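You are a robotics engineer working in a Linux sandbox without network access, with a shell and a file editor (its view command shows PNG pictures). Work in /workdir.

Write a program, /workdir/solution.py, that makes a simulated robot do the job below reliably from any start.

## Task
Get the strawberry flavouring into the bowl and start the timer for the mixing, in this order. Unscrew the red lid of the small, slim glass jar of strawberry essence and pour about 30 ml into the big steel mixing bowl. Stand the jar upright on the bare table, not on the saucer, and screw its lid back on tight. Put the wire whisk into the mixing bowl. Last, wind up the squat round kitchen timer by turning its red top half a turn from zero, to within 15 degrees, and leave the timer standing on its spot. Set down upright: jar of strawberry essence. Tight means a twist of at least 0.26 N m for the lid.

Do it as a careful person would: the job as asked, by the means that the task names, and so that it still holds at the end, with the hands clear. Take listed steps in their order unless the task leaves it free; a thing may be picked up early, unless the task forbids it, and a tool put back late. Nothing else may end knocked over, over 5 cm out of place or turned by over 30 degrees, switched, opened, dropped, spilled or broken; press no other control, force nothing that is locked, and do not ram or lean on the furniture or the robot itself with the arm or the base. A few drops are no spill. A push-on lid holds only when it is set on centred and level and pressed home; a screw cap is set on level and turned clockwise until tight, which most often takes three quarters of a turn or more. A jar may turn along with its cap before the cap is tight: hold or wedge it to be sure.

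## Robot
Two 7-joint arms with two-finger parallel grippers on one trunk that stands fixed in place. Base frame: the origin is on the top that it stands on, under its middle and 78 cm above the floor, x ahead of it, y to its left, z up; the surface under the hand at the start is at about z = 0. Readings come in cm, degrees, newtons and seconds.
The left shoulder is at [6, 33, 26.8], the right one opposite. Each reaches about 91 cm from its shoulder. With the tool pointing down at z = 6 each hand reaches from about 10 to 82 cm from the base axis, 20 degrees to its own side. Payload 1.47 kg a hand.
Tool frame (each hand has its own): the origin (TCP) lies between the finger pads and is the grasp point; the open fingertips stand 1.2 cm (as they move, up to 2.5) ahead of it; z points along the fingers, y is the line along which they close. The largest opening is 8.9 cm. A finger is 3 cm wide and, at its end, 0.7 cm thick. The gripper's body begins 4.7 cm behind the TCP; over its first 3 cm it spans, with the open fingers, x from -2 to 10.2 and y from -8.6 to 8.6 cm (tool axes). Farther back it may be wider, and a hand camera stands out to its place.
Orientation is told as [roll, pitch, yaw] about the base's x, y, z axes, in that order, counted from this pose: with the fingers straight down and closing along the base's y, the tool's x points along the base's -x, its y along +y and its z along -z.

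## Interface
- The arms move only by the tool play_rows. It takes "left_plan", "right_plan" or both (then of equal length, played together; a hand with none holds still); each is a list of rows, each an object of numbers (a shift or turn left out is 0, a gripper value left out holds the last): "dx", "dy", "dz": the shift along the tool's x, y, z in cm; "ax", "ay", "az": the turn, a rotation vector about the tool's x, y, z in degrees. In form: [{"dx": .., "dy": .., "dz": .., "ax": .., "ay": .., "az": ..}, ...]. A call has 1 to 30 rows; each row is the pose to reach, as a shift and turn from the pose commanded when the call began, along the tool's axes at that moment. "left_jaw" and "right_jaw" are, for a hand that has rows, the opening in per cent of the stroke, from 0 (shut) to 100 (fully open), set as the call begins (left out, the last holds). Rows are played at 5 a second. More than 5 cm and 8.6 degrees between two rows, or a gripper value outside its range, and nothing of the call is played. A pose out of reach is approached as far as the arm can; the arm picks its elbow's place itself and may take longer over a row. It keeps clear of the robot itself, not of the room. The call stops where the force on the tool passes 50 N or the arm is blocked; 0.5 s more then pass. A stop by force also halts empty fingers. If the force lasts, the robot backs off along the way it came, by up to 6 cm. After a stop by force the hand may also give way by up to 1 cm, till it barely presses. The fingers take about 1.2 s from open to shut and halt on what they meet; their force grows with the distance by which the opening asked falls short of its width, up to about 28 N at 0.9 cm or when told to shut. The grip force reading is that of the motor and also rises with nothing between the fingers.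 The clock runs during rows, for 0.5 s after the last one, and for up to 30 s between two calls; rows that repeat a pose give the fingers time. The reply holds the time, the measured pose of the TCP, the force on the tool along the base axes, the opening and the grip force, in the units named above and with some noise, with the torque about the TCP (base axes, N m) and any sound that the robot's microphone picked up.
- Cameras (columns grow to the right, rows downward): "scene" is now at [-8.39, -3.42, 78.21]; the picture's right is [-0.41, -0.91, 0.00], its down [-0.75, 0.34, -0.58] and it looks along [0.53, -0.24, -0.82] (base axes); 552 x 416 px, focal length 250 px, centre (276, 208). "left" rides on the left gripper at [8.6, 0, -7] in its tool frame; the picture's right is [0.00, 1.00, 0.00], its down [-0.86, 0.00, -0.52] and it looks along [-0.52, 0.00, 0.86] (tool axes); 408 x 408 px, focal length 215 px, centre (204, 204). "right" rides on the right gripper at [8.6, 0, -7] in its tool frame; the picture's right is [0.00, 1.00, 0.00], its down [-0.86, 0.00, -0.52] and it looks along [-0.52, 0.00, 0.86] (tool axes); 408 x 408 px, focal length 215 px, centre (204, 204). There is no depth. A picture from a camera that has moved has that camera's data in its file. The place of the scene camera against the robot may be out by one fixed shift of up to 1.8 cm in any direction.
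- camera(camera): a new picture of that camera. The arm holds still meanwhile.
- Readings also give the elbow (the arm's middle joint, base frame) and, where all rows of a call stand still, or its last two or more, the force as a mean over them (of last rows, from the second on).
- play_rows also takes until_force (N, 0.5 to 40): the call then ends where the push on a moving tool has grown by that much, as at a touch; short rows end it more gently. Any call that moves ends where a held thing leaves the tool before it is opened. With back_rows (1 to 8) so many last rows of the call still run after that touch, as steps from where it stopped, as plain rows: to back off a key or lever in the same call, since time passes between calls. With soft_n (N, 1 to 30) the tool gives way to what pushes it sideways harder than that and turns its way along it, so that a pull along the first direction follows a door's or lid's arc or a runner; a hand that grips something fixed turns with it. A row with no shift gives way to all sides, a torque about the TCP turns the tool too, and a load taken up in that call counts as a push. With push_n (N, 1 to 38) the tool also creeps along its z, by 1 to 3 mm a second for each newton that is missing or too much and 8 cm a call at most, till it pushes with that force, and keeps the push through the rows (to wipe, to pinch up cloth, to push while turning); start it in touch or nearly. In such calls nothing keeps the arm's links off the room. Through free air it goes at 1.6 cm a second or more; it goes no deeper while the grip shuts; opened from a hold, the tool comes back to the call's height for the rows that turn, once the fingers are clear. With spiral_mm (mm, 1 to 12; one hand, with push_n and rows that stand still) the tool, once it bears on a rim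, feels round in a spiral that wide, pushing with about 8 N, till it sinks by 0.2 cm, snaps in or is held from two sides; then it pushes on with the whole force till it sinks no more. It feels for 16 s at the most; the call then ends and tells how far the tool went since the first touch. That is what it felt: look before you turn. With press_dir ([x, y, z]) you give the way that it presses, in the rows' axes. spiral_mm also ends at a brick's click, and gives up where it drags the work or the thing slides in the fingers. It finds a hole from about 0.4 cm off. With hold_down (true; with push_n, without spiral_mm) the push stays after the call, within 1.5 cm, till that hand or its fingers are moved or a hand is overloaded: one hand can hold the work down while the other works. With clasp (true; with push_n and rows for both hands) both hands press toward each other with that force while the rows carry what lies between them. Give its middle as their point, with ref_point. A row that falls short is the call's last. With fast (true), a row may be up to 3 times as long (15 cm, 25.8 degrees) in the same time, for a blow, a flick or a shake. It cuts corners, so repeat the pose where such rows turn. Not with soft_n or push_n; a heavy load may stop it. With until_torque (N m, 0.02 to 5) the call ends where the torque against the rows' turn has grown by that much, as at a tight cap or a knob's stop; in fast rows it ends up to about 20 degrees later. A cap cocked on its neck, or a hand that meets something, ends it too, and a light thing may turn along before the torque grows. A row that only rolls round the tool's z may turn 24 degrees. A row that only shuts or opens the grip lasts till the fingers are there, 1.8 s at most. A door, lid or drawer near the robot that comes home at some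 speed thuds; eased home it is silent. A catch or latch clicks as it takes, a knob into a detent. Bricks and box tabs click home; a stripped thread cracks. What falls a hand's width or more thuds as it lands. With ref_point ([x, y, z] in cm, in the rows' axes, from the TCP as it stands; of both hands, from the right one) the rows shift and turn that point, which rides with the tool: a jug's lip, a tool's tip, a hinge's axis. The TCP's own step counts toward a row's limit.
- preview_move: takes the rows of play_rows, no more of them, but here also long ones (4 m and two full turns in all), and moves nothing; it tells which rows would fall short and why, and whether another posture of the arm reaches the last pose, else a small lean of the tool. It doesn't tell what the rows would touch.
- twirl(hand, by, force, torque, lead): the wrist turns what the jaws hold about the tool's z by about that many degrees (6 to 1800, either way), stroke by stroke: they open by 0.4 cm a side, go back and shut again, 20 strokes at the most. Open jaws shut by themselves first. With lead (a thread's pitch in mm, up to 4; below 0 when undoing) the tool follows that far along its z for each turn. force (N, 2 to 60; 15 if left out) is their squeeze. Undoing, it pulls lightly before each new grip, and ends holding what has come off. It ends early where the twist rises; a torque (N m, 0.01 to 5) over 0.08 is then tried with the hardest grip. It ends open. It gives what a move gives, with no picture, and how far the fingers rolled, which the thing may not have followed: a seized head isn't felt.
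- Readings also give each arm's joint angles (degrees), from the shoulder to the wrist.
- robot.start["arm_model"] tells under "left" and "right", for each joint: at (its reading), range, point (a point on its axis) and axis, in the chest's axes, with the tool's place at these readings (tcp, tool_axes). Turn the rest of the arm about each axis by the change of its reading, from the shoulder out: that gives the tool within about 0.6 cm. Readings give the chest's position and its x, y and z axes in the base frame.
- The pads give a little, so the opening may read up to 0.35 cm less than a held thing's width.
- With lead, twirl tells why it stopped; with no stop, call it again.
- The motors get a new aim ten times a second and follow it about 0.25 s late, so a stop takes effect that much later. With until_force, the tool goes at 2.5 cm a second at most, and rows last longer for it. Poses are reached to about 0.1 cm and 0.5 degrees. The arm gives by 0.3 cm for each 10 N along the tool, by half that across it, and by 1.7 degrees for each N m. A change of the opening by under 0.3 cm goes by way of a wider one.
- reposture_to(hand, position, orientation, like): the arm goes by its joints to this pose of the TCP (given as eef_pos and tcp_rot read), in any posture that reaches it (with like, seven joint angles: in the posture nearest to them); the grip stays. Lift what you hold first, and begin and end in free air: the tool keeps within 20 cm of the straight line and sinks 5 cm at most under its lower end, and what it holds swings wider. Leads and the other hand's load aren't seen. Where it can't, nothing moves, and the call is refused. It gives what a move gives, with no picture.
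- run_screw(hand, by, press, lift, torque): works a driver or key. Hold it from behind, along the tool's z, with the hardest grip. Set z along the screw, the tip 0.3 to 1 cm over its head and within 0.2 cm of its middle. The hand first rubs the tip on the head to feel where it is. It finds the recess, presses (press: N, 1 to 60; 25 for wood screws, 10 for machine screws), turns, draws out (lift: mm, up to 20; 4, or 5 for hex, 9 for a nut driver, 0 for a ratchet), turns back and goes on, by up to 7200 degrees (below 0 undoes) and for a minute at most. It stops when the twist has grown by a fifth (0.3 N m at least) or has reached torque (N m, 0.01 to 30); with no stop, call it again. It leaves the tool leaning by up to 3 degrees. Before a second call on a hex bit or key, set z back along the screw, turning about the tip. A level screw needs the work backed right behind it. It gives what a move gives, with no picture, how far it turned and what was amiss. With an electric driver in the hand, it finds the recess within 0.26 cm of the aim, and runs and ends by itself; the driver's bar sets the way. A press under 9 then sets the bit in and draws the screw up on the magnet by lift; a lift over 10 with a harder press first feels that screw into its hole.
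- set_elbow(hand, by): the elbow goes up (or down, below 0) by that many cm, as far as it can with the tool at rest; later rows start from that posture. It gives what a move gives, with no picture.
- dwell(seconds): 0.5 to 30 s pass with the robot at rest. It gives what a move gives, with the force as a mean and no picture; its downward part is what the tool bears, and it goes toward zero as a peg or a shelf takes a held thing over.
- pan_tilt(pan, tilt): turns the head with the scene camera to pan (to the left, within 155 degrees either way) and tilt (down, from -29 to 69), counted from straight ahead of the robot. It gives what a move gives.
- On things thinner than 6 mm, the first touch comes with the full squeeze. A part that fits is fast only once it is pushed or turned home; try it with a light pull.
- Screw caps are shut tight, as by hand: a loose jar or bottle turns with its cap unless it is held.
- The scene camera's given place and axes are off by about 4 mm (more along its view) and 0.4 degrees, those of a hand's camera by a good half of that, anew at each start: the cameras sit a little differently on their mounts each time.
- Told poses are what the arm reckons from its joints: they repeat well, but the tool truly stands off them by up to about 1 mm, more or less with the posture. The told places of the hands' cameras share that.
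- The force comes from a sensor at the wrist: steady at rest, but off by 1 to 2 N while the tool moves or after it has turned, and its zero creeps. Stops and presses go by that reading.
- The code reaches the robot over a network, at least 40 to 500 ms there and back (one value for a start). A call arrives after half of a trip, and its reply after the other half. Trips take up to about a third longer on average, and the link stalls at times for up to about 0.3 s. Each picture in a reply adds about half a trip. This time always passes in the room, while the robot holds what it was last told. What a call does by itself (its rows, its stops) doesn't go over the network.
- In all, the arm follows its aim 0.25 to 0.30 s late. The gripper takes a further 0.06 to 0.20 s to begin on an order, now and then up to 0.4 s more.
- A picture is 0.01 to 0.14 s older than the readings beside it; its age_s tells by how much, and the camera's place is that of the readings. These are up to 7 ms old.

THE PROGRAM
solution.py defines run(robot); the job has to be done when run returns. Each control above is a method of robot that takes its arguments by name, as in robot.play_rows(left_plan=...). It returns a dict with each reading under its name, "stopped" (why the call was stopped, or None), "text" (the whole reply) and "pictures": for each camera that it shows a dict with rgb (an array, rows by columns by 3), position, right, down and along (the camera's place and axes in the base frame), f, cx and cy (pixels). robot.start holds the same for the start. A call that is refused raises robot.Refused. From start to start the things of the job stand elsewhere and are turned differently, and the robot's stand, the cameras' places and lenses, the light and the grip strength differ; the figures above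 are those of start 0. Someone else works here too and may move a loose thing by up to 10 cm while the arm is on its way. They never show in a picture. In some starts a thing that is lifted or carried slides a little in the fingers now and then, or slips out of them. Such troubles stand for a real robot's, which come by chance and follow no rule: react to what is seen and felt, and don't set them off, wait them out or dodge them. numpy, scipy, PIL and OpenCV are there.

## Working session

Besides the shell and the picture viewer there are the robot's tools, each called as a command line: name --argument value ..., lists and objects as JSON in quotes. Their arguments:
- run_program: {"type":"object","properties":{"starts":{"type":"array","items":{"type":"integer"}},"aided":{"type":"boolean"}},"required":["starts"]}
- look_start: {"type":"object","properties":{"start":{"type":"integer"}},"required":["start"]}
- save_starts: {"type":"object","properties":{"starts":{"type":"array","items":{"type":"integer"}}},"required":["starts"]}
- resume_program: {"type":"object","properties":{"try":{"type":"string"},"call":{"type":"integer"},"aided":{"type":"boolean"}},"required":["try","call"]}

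Start 0 reads:
time: 0.0
left_eef_pos: [37.98, 9.53, 41.92]
left_tcp_rot: [0.0, -0.1, -0.1]
left_wrist_force: [0.0, 0.0, 0.0]
left_moment: [0.0, 0.0, 0.0]
left_gripper_width: 8.88
left_grasp_force: 0.1
left_joint angles: [49.4, -13.5, -10.8, 99.4, -2.6, 93.9, -141.4]
left_elbow: [5.5, 35.0, 56.5]
right_eef_pos: [32.92, -21.19, 43.37]
right_tcp_rot: [0.0, 0.0, 0.0]
right_wrist_force: [0.0, 0.0, 0.0]
right_moment: [0.0, 0.0, 0.0]
right_gripper_width: 8.88
right_grasp_force: 0.1
right_joint angles: [68.3, -37.0, -25.8, 110.6, -15.6, 103.0, -136.5]
right_elbow: [3.0, -46.71, 52.98]
chest position: [-0.01, 0.0, 26.79]
chest axes: [[1.0, 0.0, 0.0], [0.0, 1.0, 0.0], [0.0, 0.0, 1.0]]
head pan, tilt: [-24.2, 54.8]
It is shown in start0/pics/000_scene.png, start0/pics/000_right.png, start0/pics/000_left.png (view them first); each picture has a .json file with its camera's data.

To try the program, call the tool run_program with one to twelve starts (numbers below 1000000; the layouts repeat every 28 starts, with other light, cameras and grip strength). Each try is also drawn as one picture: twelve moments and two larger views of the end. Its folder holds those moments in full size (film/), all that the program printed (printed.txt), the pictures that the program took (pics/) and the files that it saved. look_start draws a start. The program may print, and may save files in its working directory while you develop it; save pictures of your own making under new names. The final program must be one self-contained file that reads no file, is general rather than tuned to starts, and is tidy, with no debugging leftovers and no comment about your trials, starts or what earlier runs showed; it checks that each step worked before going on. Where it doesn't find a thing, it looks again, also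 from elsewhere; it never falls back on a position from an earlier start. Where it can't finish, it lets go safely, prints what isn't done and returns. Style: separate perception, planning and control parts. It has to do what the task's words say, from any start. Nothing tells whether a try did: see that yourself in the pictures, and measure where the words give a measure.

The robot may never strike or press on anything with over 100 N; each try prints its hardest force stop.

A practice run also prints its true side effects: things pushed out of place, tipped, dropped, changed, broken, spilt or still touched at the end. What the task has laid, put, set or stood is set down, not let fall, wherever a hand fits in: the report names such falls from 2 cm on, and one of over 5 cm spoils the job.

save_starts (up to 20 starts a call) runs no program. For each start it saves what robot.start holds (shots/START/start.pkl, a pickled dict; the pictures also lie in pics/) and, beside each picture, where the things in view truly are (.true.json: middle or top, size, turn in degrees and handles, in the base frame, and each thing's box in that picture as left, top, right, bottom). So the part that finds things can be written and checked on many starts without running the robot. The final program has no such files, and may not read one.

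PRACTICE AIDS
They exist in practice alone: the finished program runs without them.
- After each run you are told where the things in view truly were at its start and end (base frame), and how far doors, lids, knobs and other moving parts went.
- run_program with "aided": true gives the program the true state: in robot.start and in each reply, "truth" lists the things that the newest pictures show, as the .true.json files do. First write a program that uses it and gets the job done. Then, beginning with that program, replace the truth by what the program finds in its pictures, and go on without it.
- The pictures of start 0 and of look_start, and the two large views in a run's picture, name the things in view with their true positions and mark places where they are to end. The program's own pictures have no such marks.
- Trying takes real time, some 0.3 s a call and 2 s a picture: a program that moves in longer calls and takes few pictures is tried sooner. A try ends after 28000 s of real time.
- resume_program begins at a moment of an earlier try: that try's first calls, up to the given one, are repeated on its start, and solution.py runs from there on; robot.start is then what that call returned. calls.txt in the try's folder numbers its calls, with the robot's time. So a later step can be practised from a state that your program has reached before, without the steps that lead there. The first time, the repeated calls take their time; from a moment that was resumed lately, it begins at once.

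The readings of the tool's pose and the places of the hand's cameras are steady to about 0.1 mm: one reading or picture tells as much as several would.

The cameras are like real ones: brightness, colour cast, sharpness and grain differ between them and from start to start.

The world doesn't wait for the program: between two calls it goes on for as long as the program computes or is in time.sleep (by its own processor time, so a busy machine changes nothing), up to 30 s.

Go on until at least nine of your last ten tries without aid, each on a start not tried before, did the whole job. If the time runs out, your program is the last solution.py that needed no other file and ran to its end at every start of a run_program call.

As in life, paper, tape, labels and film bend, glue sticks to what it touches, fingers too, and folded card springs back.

```bash
cd /workdir; ls -laR . | head -50; cat start0/pics/*.json; nproc; free -g; python3 -c "import numpy, scipy, cv2, PIL; print(numpy.__version__, scipy.__version__, cv2.__version__, PIL.__version__)"; python3 --version
```

```text
.:
total 16
drwxr-xr-x  4 agent agent 4096 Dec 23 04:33 .
drwxr-xr-x 22 root  root  4096 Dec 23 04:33 ..
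drwxr-xr-x  2 agent agent 4096 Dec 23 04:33 pics
drwxr-xr-x  3 agent agent 4096 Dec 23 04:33 start0

./pics:
total 8
drwxr-xr-x 2 agent agent 4096 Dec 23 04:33 .
drwxr-xr-x 4 agent agent 4096 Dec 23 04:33 ..

./start0:
total 12
drwxr-xr-x 3 agent agent 4096 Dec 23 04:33 .
drwxr-xr-x 4 agent agent 4096 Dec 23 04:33 ..
drwxr-xr-x 2 agent agent 4096 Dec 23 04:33 pics

./start0/pics:
total 816
drwxr-xr-x 2 agent agent   4096 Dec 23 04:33 .
drwxr-xr-x 3 agent agent   4096 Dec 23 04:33 ..
-rw-r--r-- 1 agent agent    189 Jan  1  1970 000_left.json
-rw-r--r-- 1 agent agent 246616 Jan  1  1970 000_left.png
-rw-r--r-- 1 agent agent    191 Jan  1  1970 000_right.json
-rw-r--r-- 1 agent agent 235461 Jan  1  1970 000_right.png
-rw-r--r-- 1 agent agent    193 Jan  1  1970 000_scene.json
-rw-r--r-- 1 agent agent 325256 Jan  1  1970 000_scene.png
{"position": [29.4, 9.52, 48.94], "right": [-0.0, 1.0, -0.0009], "down": [0.8563, 0.0004, 0.5164], "along": [0.5164, -0.0007, -0.8563], "f": 214.9, "cx": 204.0, "cy": 204.0, "age_s": 0.026}{"position": [24.29, -21.2, 50.32], "right": [-0.001, 1.0, 0.0003], "down": [0.8567, 0.0007, 0.5158], "along": [0.5158, 0.0008, -0.8567], "f": 214.9, "cx": 204.0, "cy": 204.0, "age_s": 0.053}{"position": [-8.39, -3.42, 78.21], "right": [-0.41, -0.9121, 0.0], "down": [-0.7454, 0.335, -0.5763], "along": [0.5256, -0.2363, -0.8172], "f": 250.0, "cx": 276.0, "cy": 208.0, "age_s": 0.032}2
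               total        used        free      shared  buff/cache   available
Mem:               3           0           3           0           0           3
Swap:              0           0           0
2.3.5 1.16.1 4.12.0 12.3.0
Python 3.13.15
```

View /workdir/start0/pics/000_scene.png

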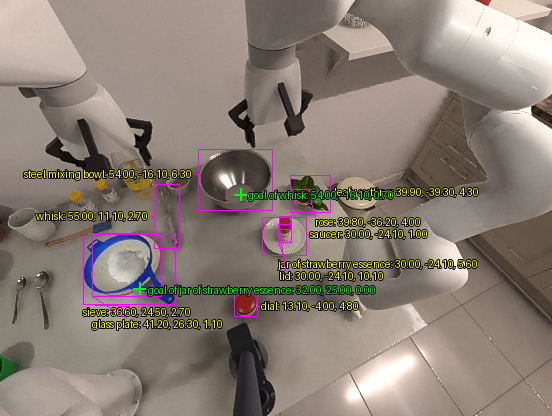

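View /workdir/start0/pics/000_right.png

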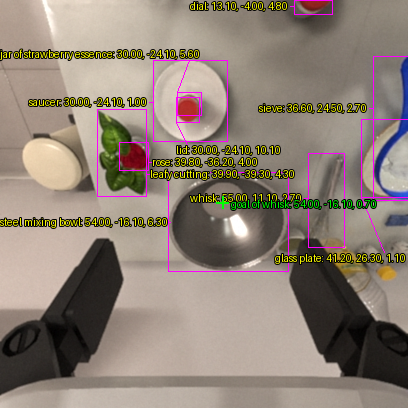

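View /workdir/start0/pics/000_left.png

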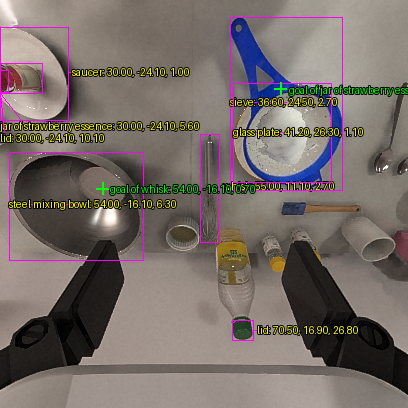

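save_starts --starts '[0,1,2,3,4,5,6,7,8,9,10,11,12,13,14,15,16,17,18,19]'

```text
shots/0: start.pkl, pics/000_scene.true.json, pics/000_right.true.json, pics/000_left.true.json
shots/1: start.pkl, pics/000_scene.true.json, pics/000_right.true.json, pics/000_left.true.json
shots/2: start.pkl, pics/000_scene.true.json, pics/000_right.true.json, pics/000_left.true.json
shots/3: start.pkl, pics/000_scene.true.json, pics/000_right.true.json, pics/000_left.true.json
shots/4: start.pkl, pics/000_scene.true.json, pics/000_right.true.json, pics/000_left.true.json
shots/5: start.pkl, pics/000_scene.true.json, pics/000_right.true.json, pics/000_left.true.json
shots/6: start.pkl, pics/000_scene.true.json, pics/000_right.true.json, pics/000_left.true.json
shots/7: start.pkl, pics/000_scene.true.json, pics/000_right.true.json, pics/000_left.true.json
shots/8: start.pkl, pics/000_scene.true.json, pics/000_right.true.json, pics/000_left.true.json
shots/9: start.pkl, pics/000_scene.true.json, pics/000_right.true.json, pics/000_left.true.json
shots/10: start.pkl, pics/000_scene.true.json, pics/000_right.true.json, pics/000_left.true.json
shots/11: start.pkl, pics/000_scene.true.json, pics/000_right.true.json, pics/000_left.true.json
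shots/12: start.pkl, pics/000_scene.true.json, pics/000_right.true.json, pics/000_left.true.json
shots/13: start.pkl, pics/000_scene.true.json, pics/000_right.true.json, pics/000_left.true.json
shots/14: start.pkl, pics/000_scene.true.json, pics/000_right.true.json, pics/000_left.true.json
shots/15: start.pkl, pics/000_scene.true.json, pics/000_right.true.json, pics/000_left.true.json
shots/16: start.pkl, pics/000_scene.true.json, pics/000_right.true.json, pics/000_left.true.json
shots/17: start.pkl, pics/000_scene.true.json, pics/000_right.true.json, pics/000_left.true.json
shots/18: start.pkl, pics/000_scene.true.json, pics/000_right.true.json, pics/000_left.true.json
shots/19: start.pkl, pics/000_scene.true.json, pics/000_right.true.json, pics/000_left.true.json
```

save_starts --starts '[20,21,22,23,24,25,26,27,28,29,30,31,32,33,34,35,36,37,38,39]'

```text
shots/20: start.pkl, pics/000_scene.true.json, pics/000_right.true.json, pics/000_left.true.json
shots/21: start.pkl, pics/000_scene.true.json, pics/000_right.true.json, pics/000_left.true.json
shots/22: start.pkl, pics/000_scene.true.json, pics/000_right.true.json, pics/000_left.true.json
shots/23: start.pkl, pics/000_scene.true.json, pics/000_right.true.json, pics/000_left.true.json
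shots/24: start.pkl, pics/000_scene.true.json, pics/000_right.true.json, pics/000_left.true.json
shots/25: start.pkl, pics/000_scene.true.json, pics/000_right.true.json, pics/000_left.true.json
shots/26: start.pkl, pics/000_scene.true.json, pics/000_right.true.json, pics/000_left.true.json
shots/27: start.pkl, pics/000_scene.true.json, pics/000_right.true.json, pics/000_left.true.json
shots/28: start.pkl, pics/000_scene.true.json, pics/000_right.true.json, pics/000_left.true.json
shots/29: start.pkl, pics/000_scene.true.json, pics/000_right.true.json, pics/000_left.true.json
shots/30: start.pkl, pics/000_scene.true.json, pics/000_right.true.json, pics/000_left.true.json
shots/31: start.pkl, pics/000_scene.true.json, pics/000_right.true.json, pics/000_left.true.json
shots/32: start.pkl, pics/000_scene.true.json, pics/000_right.true.json, pics/000_left.true.json
shots/33: start.pkl, pics/000_scene.true.json, pics/000_right.true.json, pics/000_left.true.json
shots/34: start.pkl, pics/000_scene.true.json, pics/000_right.true.json, pics/000_left.true.json
shots/35: start.pkl, pics/000_scene.true.json, pics/000_right.true.json, pics/000_left.true.json
shots/36: start.pkl, pics/000_scene.true.json, pics/000_right.true.json, pics/000_left.true.json
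shots/37: start.pkl, pics/000_scene.true.json, pics/000_right.true.json, pics/000_left.true.json
shots/38: start.pkl, pics/000_scene.true.json, pics/000_right.true.json, pics/000_left.true.json
shots/39: start.pkl, pics/000_scene.true.json, pics/000_right.true.json, pics/000_left.true.json
```

```bash
cd /workdir; ls shots/0 shots/0/pics; cat shots/0/pics/*.true.json; python3 -c "
import pickle
s=pickle.load(open('shots/0/start.pkl','rb'))
for k,v in s.items():
    if k=='pictures':
        for c,p in v.items(): print(c,{a:(b if a!='rgb' else b.shape) for a,b in p.items()})
    else: print(k,':',v)
"
```

```text
shots/0:
pics
start.pkl

shots/0/pics:
000_left.json
000_left.png
000_left.true.json
000_right.json
000_right.png
000_right.true.json
000_scene.json
000_scene.png
000_scene.true.json
{"time_s": 0.0, "things": [{"name": "jar of strawberry essence", "centre": [30.0, -24.1, 5.6], "size": [4.3, 4.3, 10.0], "yaw": -90.0, "tilt": 0, "foot_top_z": [0.6, 10.6], "box": [0, 63, 42, 93]}, {"name": "steel mixing bowl", "centre": [54.0, -16.1, 6.3], "size": [26.0, 25.6, 12.5], "yaw": -90.0, "tilt": 0, "foot_top_z": [0.0, 12.5], "box": [9, 152, 143, 260]}, {"name": "work table", "top": [32.0, 25.0, 0.0], "size": [146.0, 86.0], "yaw": -90.0}, {"name": "whisk", "centre": [55.0, 11.1, 2.7], "size": [28.9, 5.6, 5.3], "yaw": 0.0, "tilt": 0, "foot_top_z": [0.0, 5.3], "handles": [[47.0, 10.9, 1.4]], "box": [200, 134, 219, 242]}, {"name": "dial", "centre": [13.1, -4.0, 4.8], "moves": "turns", "axis": [0.0, 0.0, -1.0], "pivot": [13.1, -4.0, 3.9], "now": 0.0, "shut_open": [0.0, 355.0]}, {"name": "lid", "centre": [30.0, -24.1, 10.1], "size": [3.9, 3.9, 1.8], "yaw": -90.0, "tilt": 0, "foot_top_z": [9.2, 11.0], "box": [0, 70, 8, 92]}, {"name": "lid", "centre": [70.5, 16.9, 26.8], "size":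 [3.7, 3.7, 1.8], "yaw": -90.0, "tilt": 0, "foot_top_z": [25.9, 27.7], "box": [232, 320, 253, 340]}, {"name": "rose", "centre": [39.8, -36.2, 4.0], "size": [5.3, 5.2, 6.8], "yaw": -90.0, "tilt": 2, "foot_top_z": [0.5, 7.5]}, {"name": "leafy cutting", "centre": [39.9, -39.3, 4.3], "size": [10.0, 18.6, 7.6], "yaw": -90.0, "tilt": 1, "foot_top_z": [0.4, 8.2]}, {"name": "sieve", "centre": [36.6, 24.5, 2.7], "size": [35.8, 19.7, 4.5], "yaw": -146.0, "tilt": 0, "foot_top_z": [0.4, 5.0], "handles": [[25.9, 17.1, 4.6]], "box": [230, 17, 342, 190]}, {"name": "saucer", "centre": [30.0, -24.1, 1.0], "size": [15.0, 14.8, 2.0], "yaw": -90.0, "tilt": 0, "foot_top_z": [0.0, 2.0], "box": [0, 27, 68, 120]}, {"name": "glass plate", "centre": [41.2, 26.3, 1.1], "size": [20.8, 20.8, 2.1], "yaw": -90.0, "tilt": 0, "foot_top_z": [0.0, 2.1], "box": [233, 83, 331, 182]}]}{"time_s": 0.0, "things": [{"name": "jar of strawberry essence", "centre": [30.0, -24.1, 5.6], "size": [4.3, 4.3, 10.0], "yaw": -90.0, "tilt": 0, "foot_top_z": [0.6, 10.6], "box": [177, 92, 201, 115]}, {"name": "steel mixing bowl", "centre": [54.0, -16.1, 6.3], "size": [26.0, 25.6, 12.5], "yaw": -90.0, "tilt": 0, "foot_top_z": [0.0, 12.5], "box": [168, 172, 288, 271]}, {"name": "work table", "top": [32.0, 25.0, 0.0], "size": [146.0, 86.0], "yaw": -90.0}, {"name": "whisk", "centre": [55.0, 11.1, 2.7], "size": [28.9, 5.6, 5.3], "yaw": 0.0, "tilt": 0, "foot_top_z": [0.0, 5.3], "handles": [[47.0, 10.9, 1.4]], "box": [308, 153, 344, 247]}, {"name": "dial", "centre": [13.1, -4.0, 4.8], "moves": "turns", "axis": [0.0, 0.0, -1.0], "pivot": [13.1, -4.0, 3.9], "now": 0.0, "shut_open": [0.0, 355.0], "box": [294, 0, 332, 14]}, {"name": "lid", "centre": [30.0, -24.1, 10.1], "size": [3.9, 3.9, 1.8], "yaw": -90.0, "tilt": 0, "foot_top_z": [9.2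, 11.0], "box": [176, 97, 199, 122]}, {"name": "lid", "centre": [70.5, 16.9, 26.8], "size": [3.7, 3.7, 1.8], "yaw": -90.0, "tilt": 0, "foot_top_z": [25.9, 27.7]}, {"name": "rose", "centre": [39.8, -36.2, 4.0], "size": [5.3, 5.2, 6.8], "yaw": -90.0, "tilt": 2, "foot_top_z": [0.5, 7.5], "box": [119, 142, 148, 170]}, {"name": "leafy cutting", "centre": [39.9, -39.3, 4.3], "size": [10.0, 18.6, 7.6], "yaw": -90.0, "tilt": 1, "foot_top_z": [0.4, 8.2], "box": [97, 109, 146, 196]}, {"name": "sieve", "centre": [36.6, 24.5, 2.7], "size": [35.8, 19.7, 4.5], "yaw": -146.0, "tilt": 0, "foot_top_z": [0.4, 5.0], "handles": [[25.9, 17.1, 4.6]], "box": [373, 56, 408, 200]}, {"name": "saucer", "centre": [30.0, -24.1, 1.0], "size": [15.0, 14.8, 2.0], "yaw": -90.0, "tilt": 0, "foot_top_z": [0.0, 2.0], "box": [153, 60, 227, 141]}, {"name": "glass plate", "centre": [41.2, 26.3, 1.1], "size": [20.8, 20.8, 2.1], "yaw": -90.0, "tilt": 0, "foot_top_z": [0.0, 2.1], "box": [361, 119, 408, 197]}]}{"time_s": 0.0, "things": [{"name": "jar of strawberry essence", "centre": [30.0, -24.1, 5.6], "size": [4.3, 4.3, 10.0], "yaw": -90.0, "tilt": 0, "foot_top_z": [0.6, 10.6], "box": [278, 224, 291, 242]}, {"name": "steel mixing bowl", "centre": [54.0, -16.1, 6.3], "size": [26.0, 25.6, 12.5], "yaw": -90.0, "tilt": 0, "foot_top_z": [0.0, 12.5], "box": [198, 149, 272, 210]}, {"name": "work table", "top": [32.0, 25.0, 0.0], "size": [146.0, 86.0], "yaw": -90.0}, {"name": "whisk", "centre": [55.0, 11.1, 2.7], "size": [28.9, 5.6, 5.3], "yaw": 0.0, "tilt": 0, "foot_top_z": [0.0, 5.3], "handles": [[47.0, 10.9, 1.4]], "box": [154, 184, 179, 248]}, {"name": "dial", "centre": [13.1, -4.0, 4.8], "moves": "turns", "axis": [0.0, 0.0, -1.0], "pivot": [13.1, -4.0, 3.9], "now": 0.0, "shut_open": [0.0, 355.0], "box": [234, 292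, 257, 316]}, {"name": "lid", "centre": [30.0, -24.1, 10.1], "size": [3.9, 3.9, 1.8], "yaw": -90.0, "tilt": 0, "foot_top_z": [9.2, 11.0], "box": [279, 216, 291, 229]}, {"name": "lid", "centre": [70.5, 16.9, 26.8], "size": [3.7, 3.7, 1.8], "yaw": -90.0, "tilt": 0, "foot_top_z": [25.9, 27.7]}, {"name": "rose", "centre": [39.8, -36.2, 4.0], "size": [5.3, 5.2, 6.8], "yaw": -90.0, "tilt": 2, "foot_top_z": [0.5, 7.5], "box": [294, 189, 311, 203]}, {"name": "leafy cutting", "centre": [39.9, -39.3, 4.3], "size": [10.0, 18.6, 7.6], "yaw": -90.0, "tilt": 1, "foot_top_z": [0.4, 8.2], "box": [290, 175, 330, 212]}, {"name": "sieve", "centre": [36.6, 24.5, 2.7], "size": [35.8, 19.7, 4.5], "yaw": -146.0, "tilt": 0, "foot_top_z": [0.4, 5.0], "handles": [[25.9, 17.1, 4.6]], "box": [83, 233, 175, 304]}, {"name": "saucer", "centre": [30.0, -24.1, 1.0], "size": [15.0, 14.8, 2.0], "yaw": -90.0, "tilt": 0, "foot_top_z": [0.0, 2.0], "box": [262, 217, 306, 255]}, {"name": "glass plate", "centre": [41.2, 26.3, 1.1], "size": [20.8, 20.8, 2.1], "yaw": -90.0, "tilt": 0, "foot_top_z": [0.0, 2.1], "box": [92, 234, 161, 296]}]}stopped : None
text : time: 0.0
left_eef_pos: [37.98, 9.53, 41.92]
left_tcp_rot: [0.0, -0.1, -0.1]
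left_wrist_force: [0.0, 0.0, 0.0]
left_moment: [0.0, 0.0, 0.0]
left_gripper_width: 8.88
left_grasp_force: 0.1
left_joint angles: [49.4, -13.5, -10.8, 99.4, -2.6, 93.9, -141.4]
left_elbow: [5.5, 35.0, 56.5]
right_eef_pos: [32.92, -21.19, 43.37]
right_tcp_rot: [0.0, 0.0, 0.0]
right_wrist_force: [0.0, 0.0, 0.0]
right_moment: [0.0, 0.0, 0.0]
right_gripper_width: 8.88
right_grasp_force: 0.1
right_joint angles: [68.3, -37.0, -25.8, 110.6, -15.6, 103.0, -136.5]
right_elbow: [3.0, -46.71, 52.98]
chest position: [-0.01, 0.0, 26.79]
chest axes: [[1.0, 0.0, 0.0], [0.0, 1.0, 0.0], [0.0, 0.0, 1.0]]
head pan, tilt: [-24.2, 54.8]
time : 0.0
left_eef_pos : [37.98, 9.53, 41.92]
left_tcp_rot : [0.0, -0.1, -0.1]
left_wrist_force : [0.0, 0.0, 0.0]
left_moment : [0.0, 0.0, 0.0]
left_gripper_width : 8.88
left_grasp_force : 0.1
left_joint angles : [49.4, -13.5, -10.8, 99.4, -2.6, 93.9, -141.4]
left_elbow : [5.5, 35.0, 56.5]
right_eef_pos : [32.92, -21.19, 43.37]
right_tcp_rot : [0.0, 0.0, 0.0]
right_wrist_force : [0.0, 0.0, 0.0]
right_moment : [0.0, 0.0, 0.0]
right_gripper_width : 8.88
right_grasp_force : 0.1
right_joint angles : [68.3, -37.0, -25.8, 110.6, -15.6, 103.0, -136.5]
right_elbow : [3.0, -46.71, 52.98]
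chest position : [-0.01, 0.0, 26.79]
chest axes : [[1.0, 0.0, 0.0], [0.0, 1.0, 0.0], [0.0, 0.0, 1.0]]
head pan, tilt : [-24.2, 54.8]
scene {'position': array([-8.39, -3.42, 78.21]), 'right': array([-0.41  , -0.9121,  0.    ]), 'down': array([-0.7454,  0.335 , -0.5763]), 'along': array([ 0.5256, -0.2363, -0.8172]), 'f': 250.0, 'cx': 276.0, 'cy': 208.0, 'age_s': 0.032, 'rgb': (416, 552, 3)}
right {'position': array([ 24.29, -21.2 ,  50.32]), 'right': array([-1.e-03,  1.e+00,  3.e-04]), 'down': array([8.567e-01, 7.000e-04, 5.158e-01]), 'along': array([ 5.158e-01,  8.000e-04, -8.567e-01]), 'f': 214.9, 'cx': 204.0, 'cy': 204.0, 'age_s': 0.053, 'rgb': (408, 408, 3)}
left {'position': array([29.4 ,  9.52, 48.94]), 'right': array([-0.e+00,  1.e+00, -9.e-04]), 'down': array([8.563e-01, 4.000e-04, 5.164e-01]), 'along': array([ 5.164e-01, -7.000e-04, -8.563e-01]), 'f': 214.9, 'cx': 204.0, 'cy': 204.0, 'age_s': 0.026, 'rgb': (408, 408, 3)}
arm_model : {'left': {'at': [49.41, -13.55, -10.84, 99.35, -2.55, 93.91, -141.38], 'range': [[-175.0, 175.0], [-116.0, 118.0], [-175.0, 175.0], [-3.0, 181.0], [-175.0, 175.0], [-95.0, 178.0], [-175.0, 175.0]], 'point': [[6.0, 33.0, 0.0], [6.0, 33.0, 0.0], [1.53, 38.21, 28.49], [5.55, 35.05, 29.7], [32.01, 14.29, 39.78], [32.01, 14.29, 39.78], [37.96, 9.54, 30.09]], 'axis': [[0.0, 0.0, -1.0], [0.7593, 0.6507, 0.0], [0.1524, -0.1779, -0.9722], [0.6268, 0.7779, -0.0441], [-0.7787, 0.6236, -0.069], [0.625, 0.7806, 0.0004], [-0.0009, 0.0003, 1.0]], 'slides': [False, False, False, False, False, False, False], 'tcp': [37.97, 9.54, 15.11], 'tool_axes': [[-1.0, 0.0011, -0.0009], [0.0011, 1.0, -0.0003], [0.0009, -0.0003, -1.0]]}, 'right': {'at': [68.28, -37.01, -25.85, 110.63, -15.63, 103.01, -136.46], 'range': [[-175.0, 175.0], [-116.0, 118.0], [-175.0, 175.0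], [-3.0, 181.0], [-175.0, 175.0], [-95.0, 178.0], [-175.0, 175.0]], 'point': [[6.0, -33.0, 0.0], [6.0, -33.0, 0.0], [-0.53, -49.38, 23.4], [3.0, -46.73, 26.24], [27.41, -26.42, 41.24], [27.41, -26.42, 41.24], [32.92, -21.19, 31.55]], 'axis': [[0.0, 0.0, 1.0], [-0.929, 0.3701, 0.0], [-0.2228, -0.5592, 0.7985], [-0.7072, 0.6565, 0.2624], [0.7064, 0.6709, 0.2256], [-0.6886, 0.7251, 0.0], [0.0003, 0.0003, -1.0]], 'slides': [False, False, False, False, False, False, False], 'tcp': [32.93, -21.18, 16.57], 'tool_axes': [[-1.0, 0.0004, -0.0003], [0.0004, 1.0, 0.0003], [0.0003, 0.0003, -1.0]]}}
```

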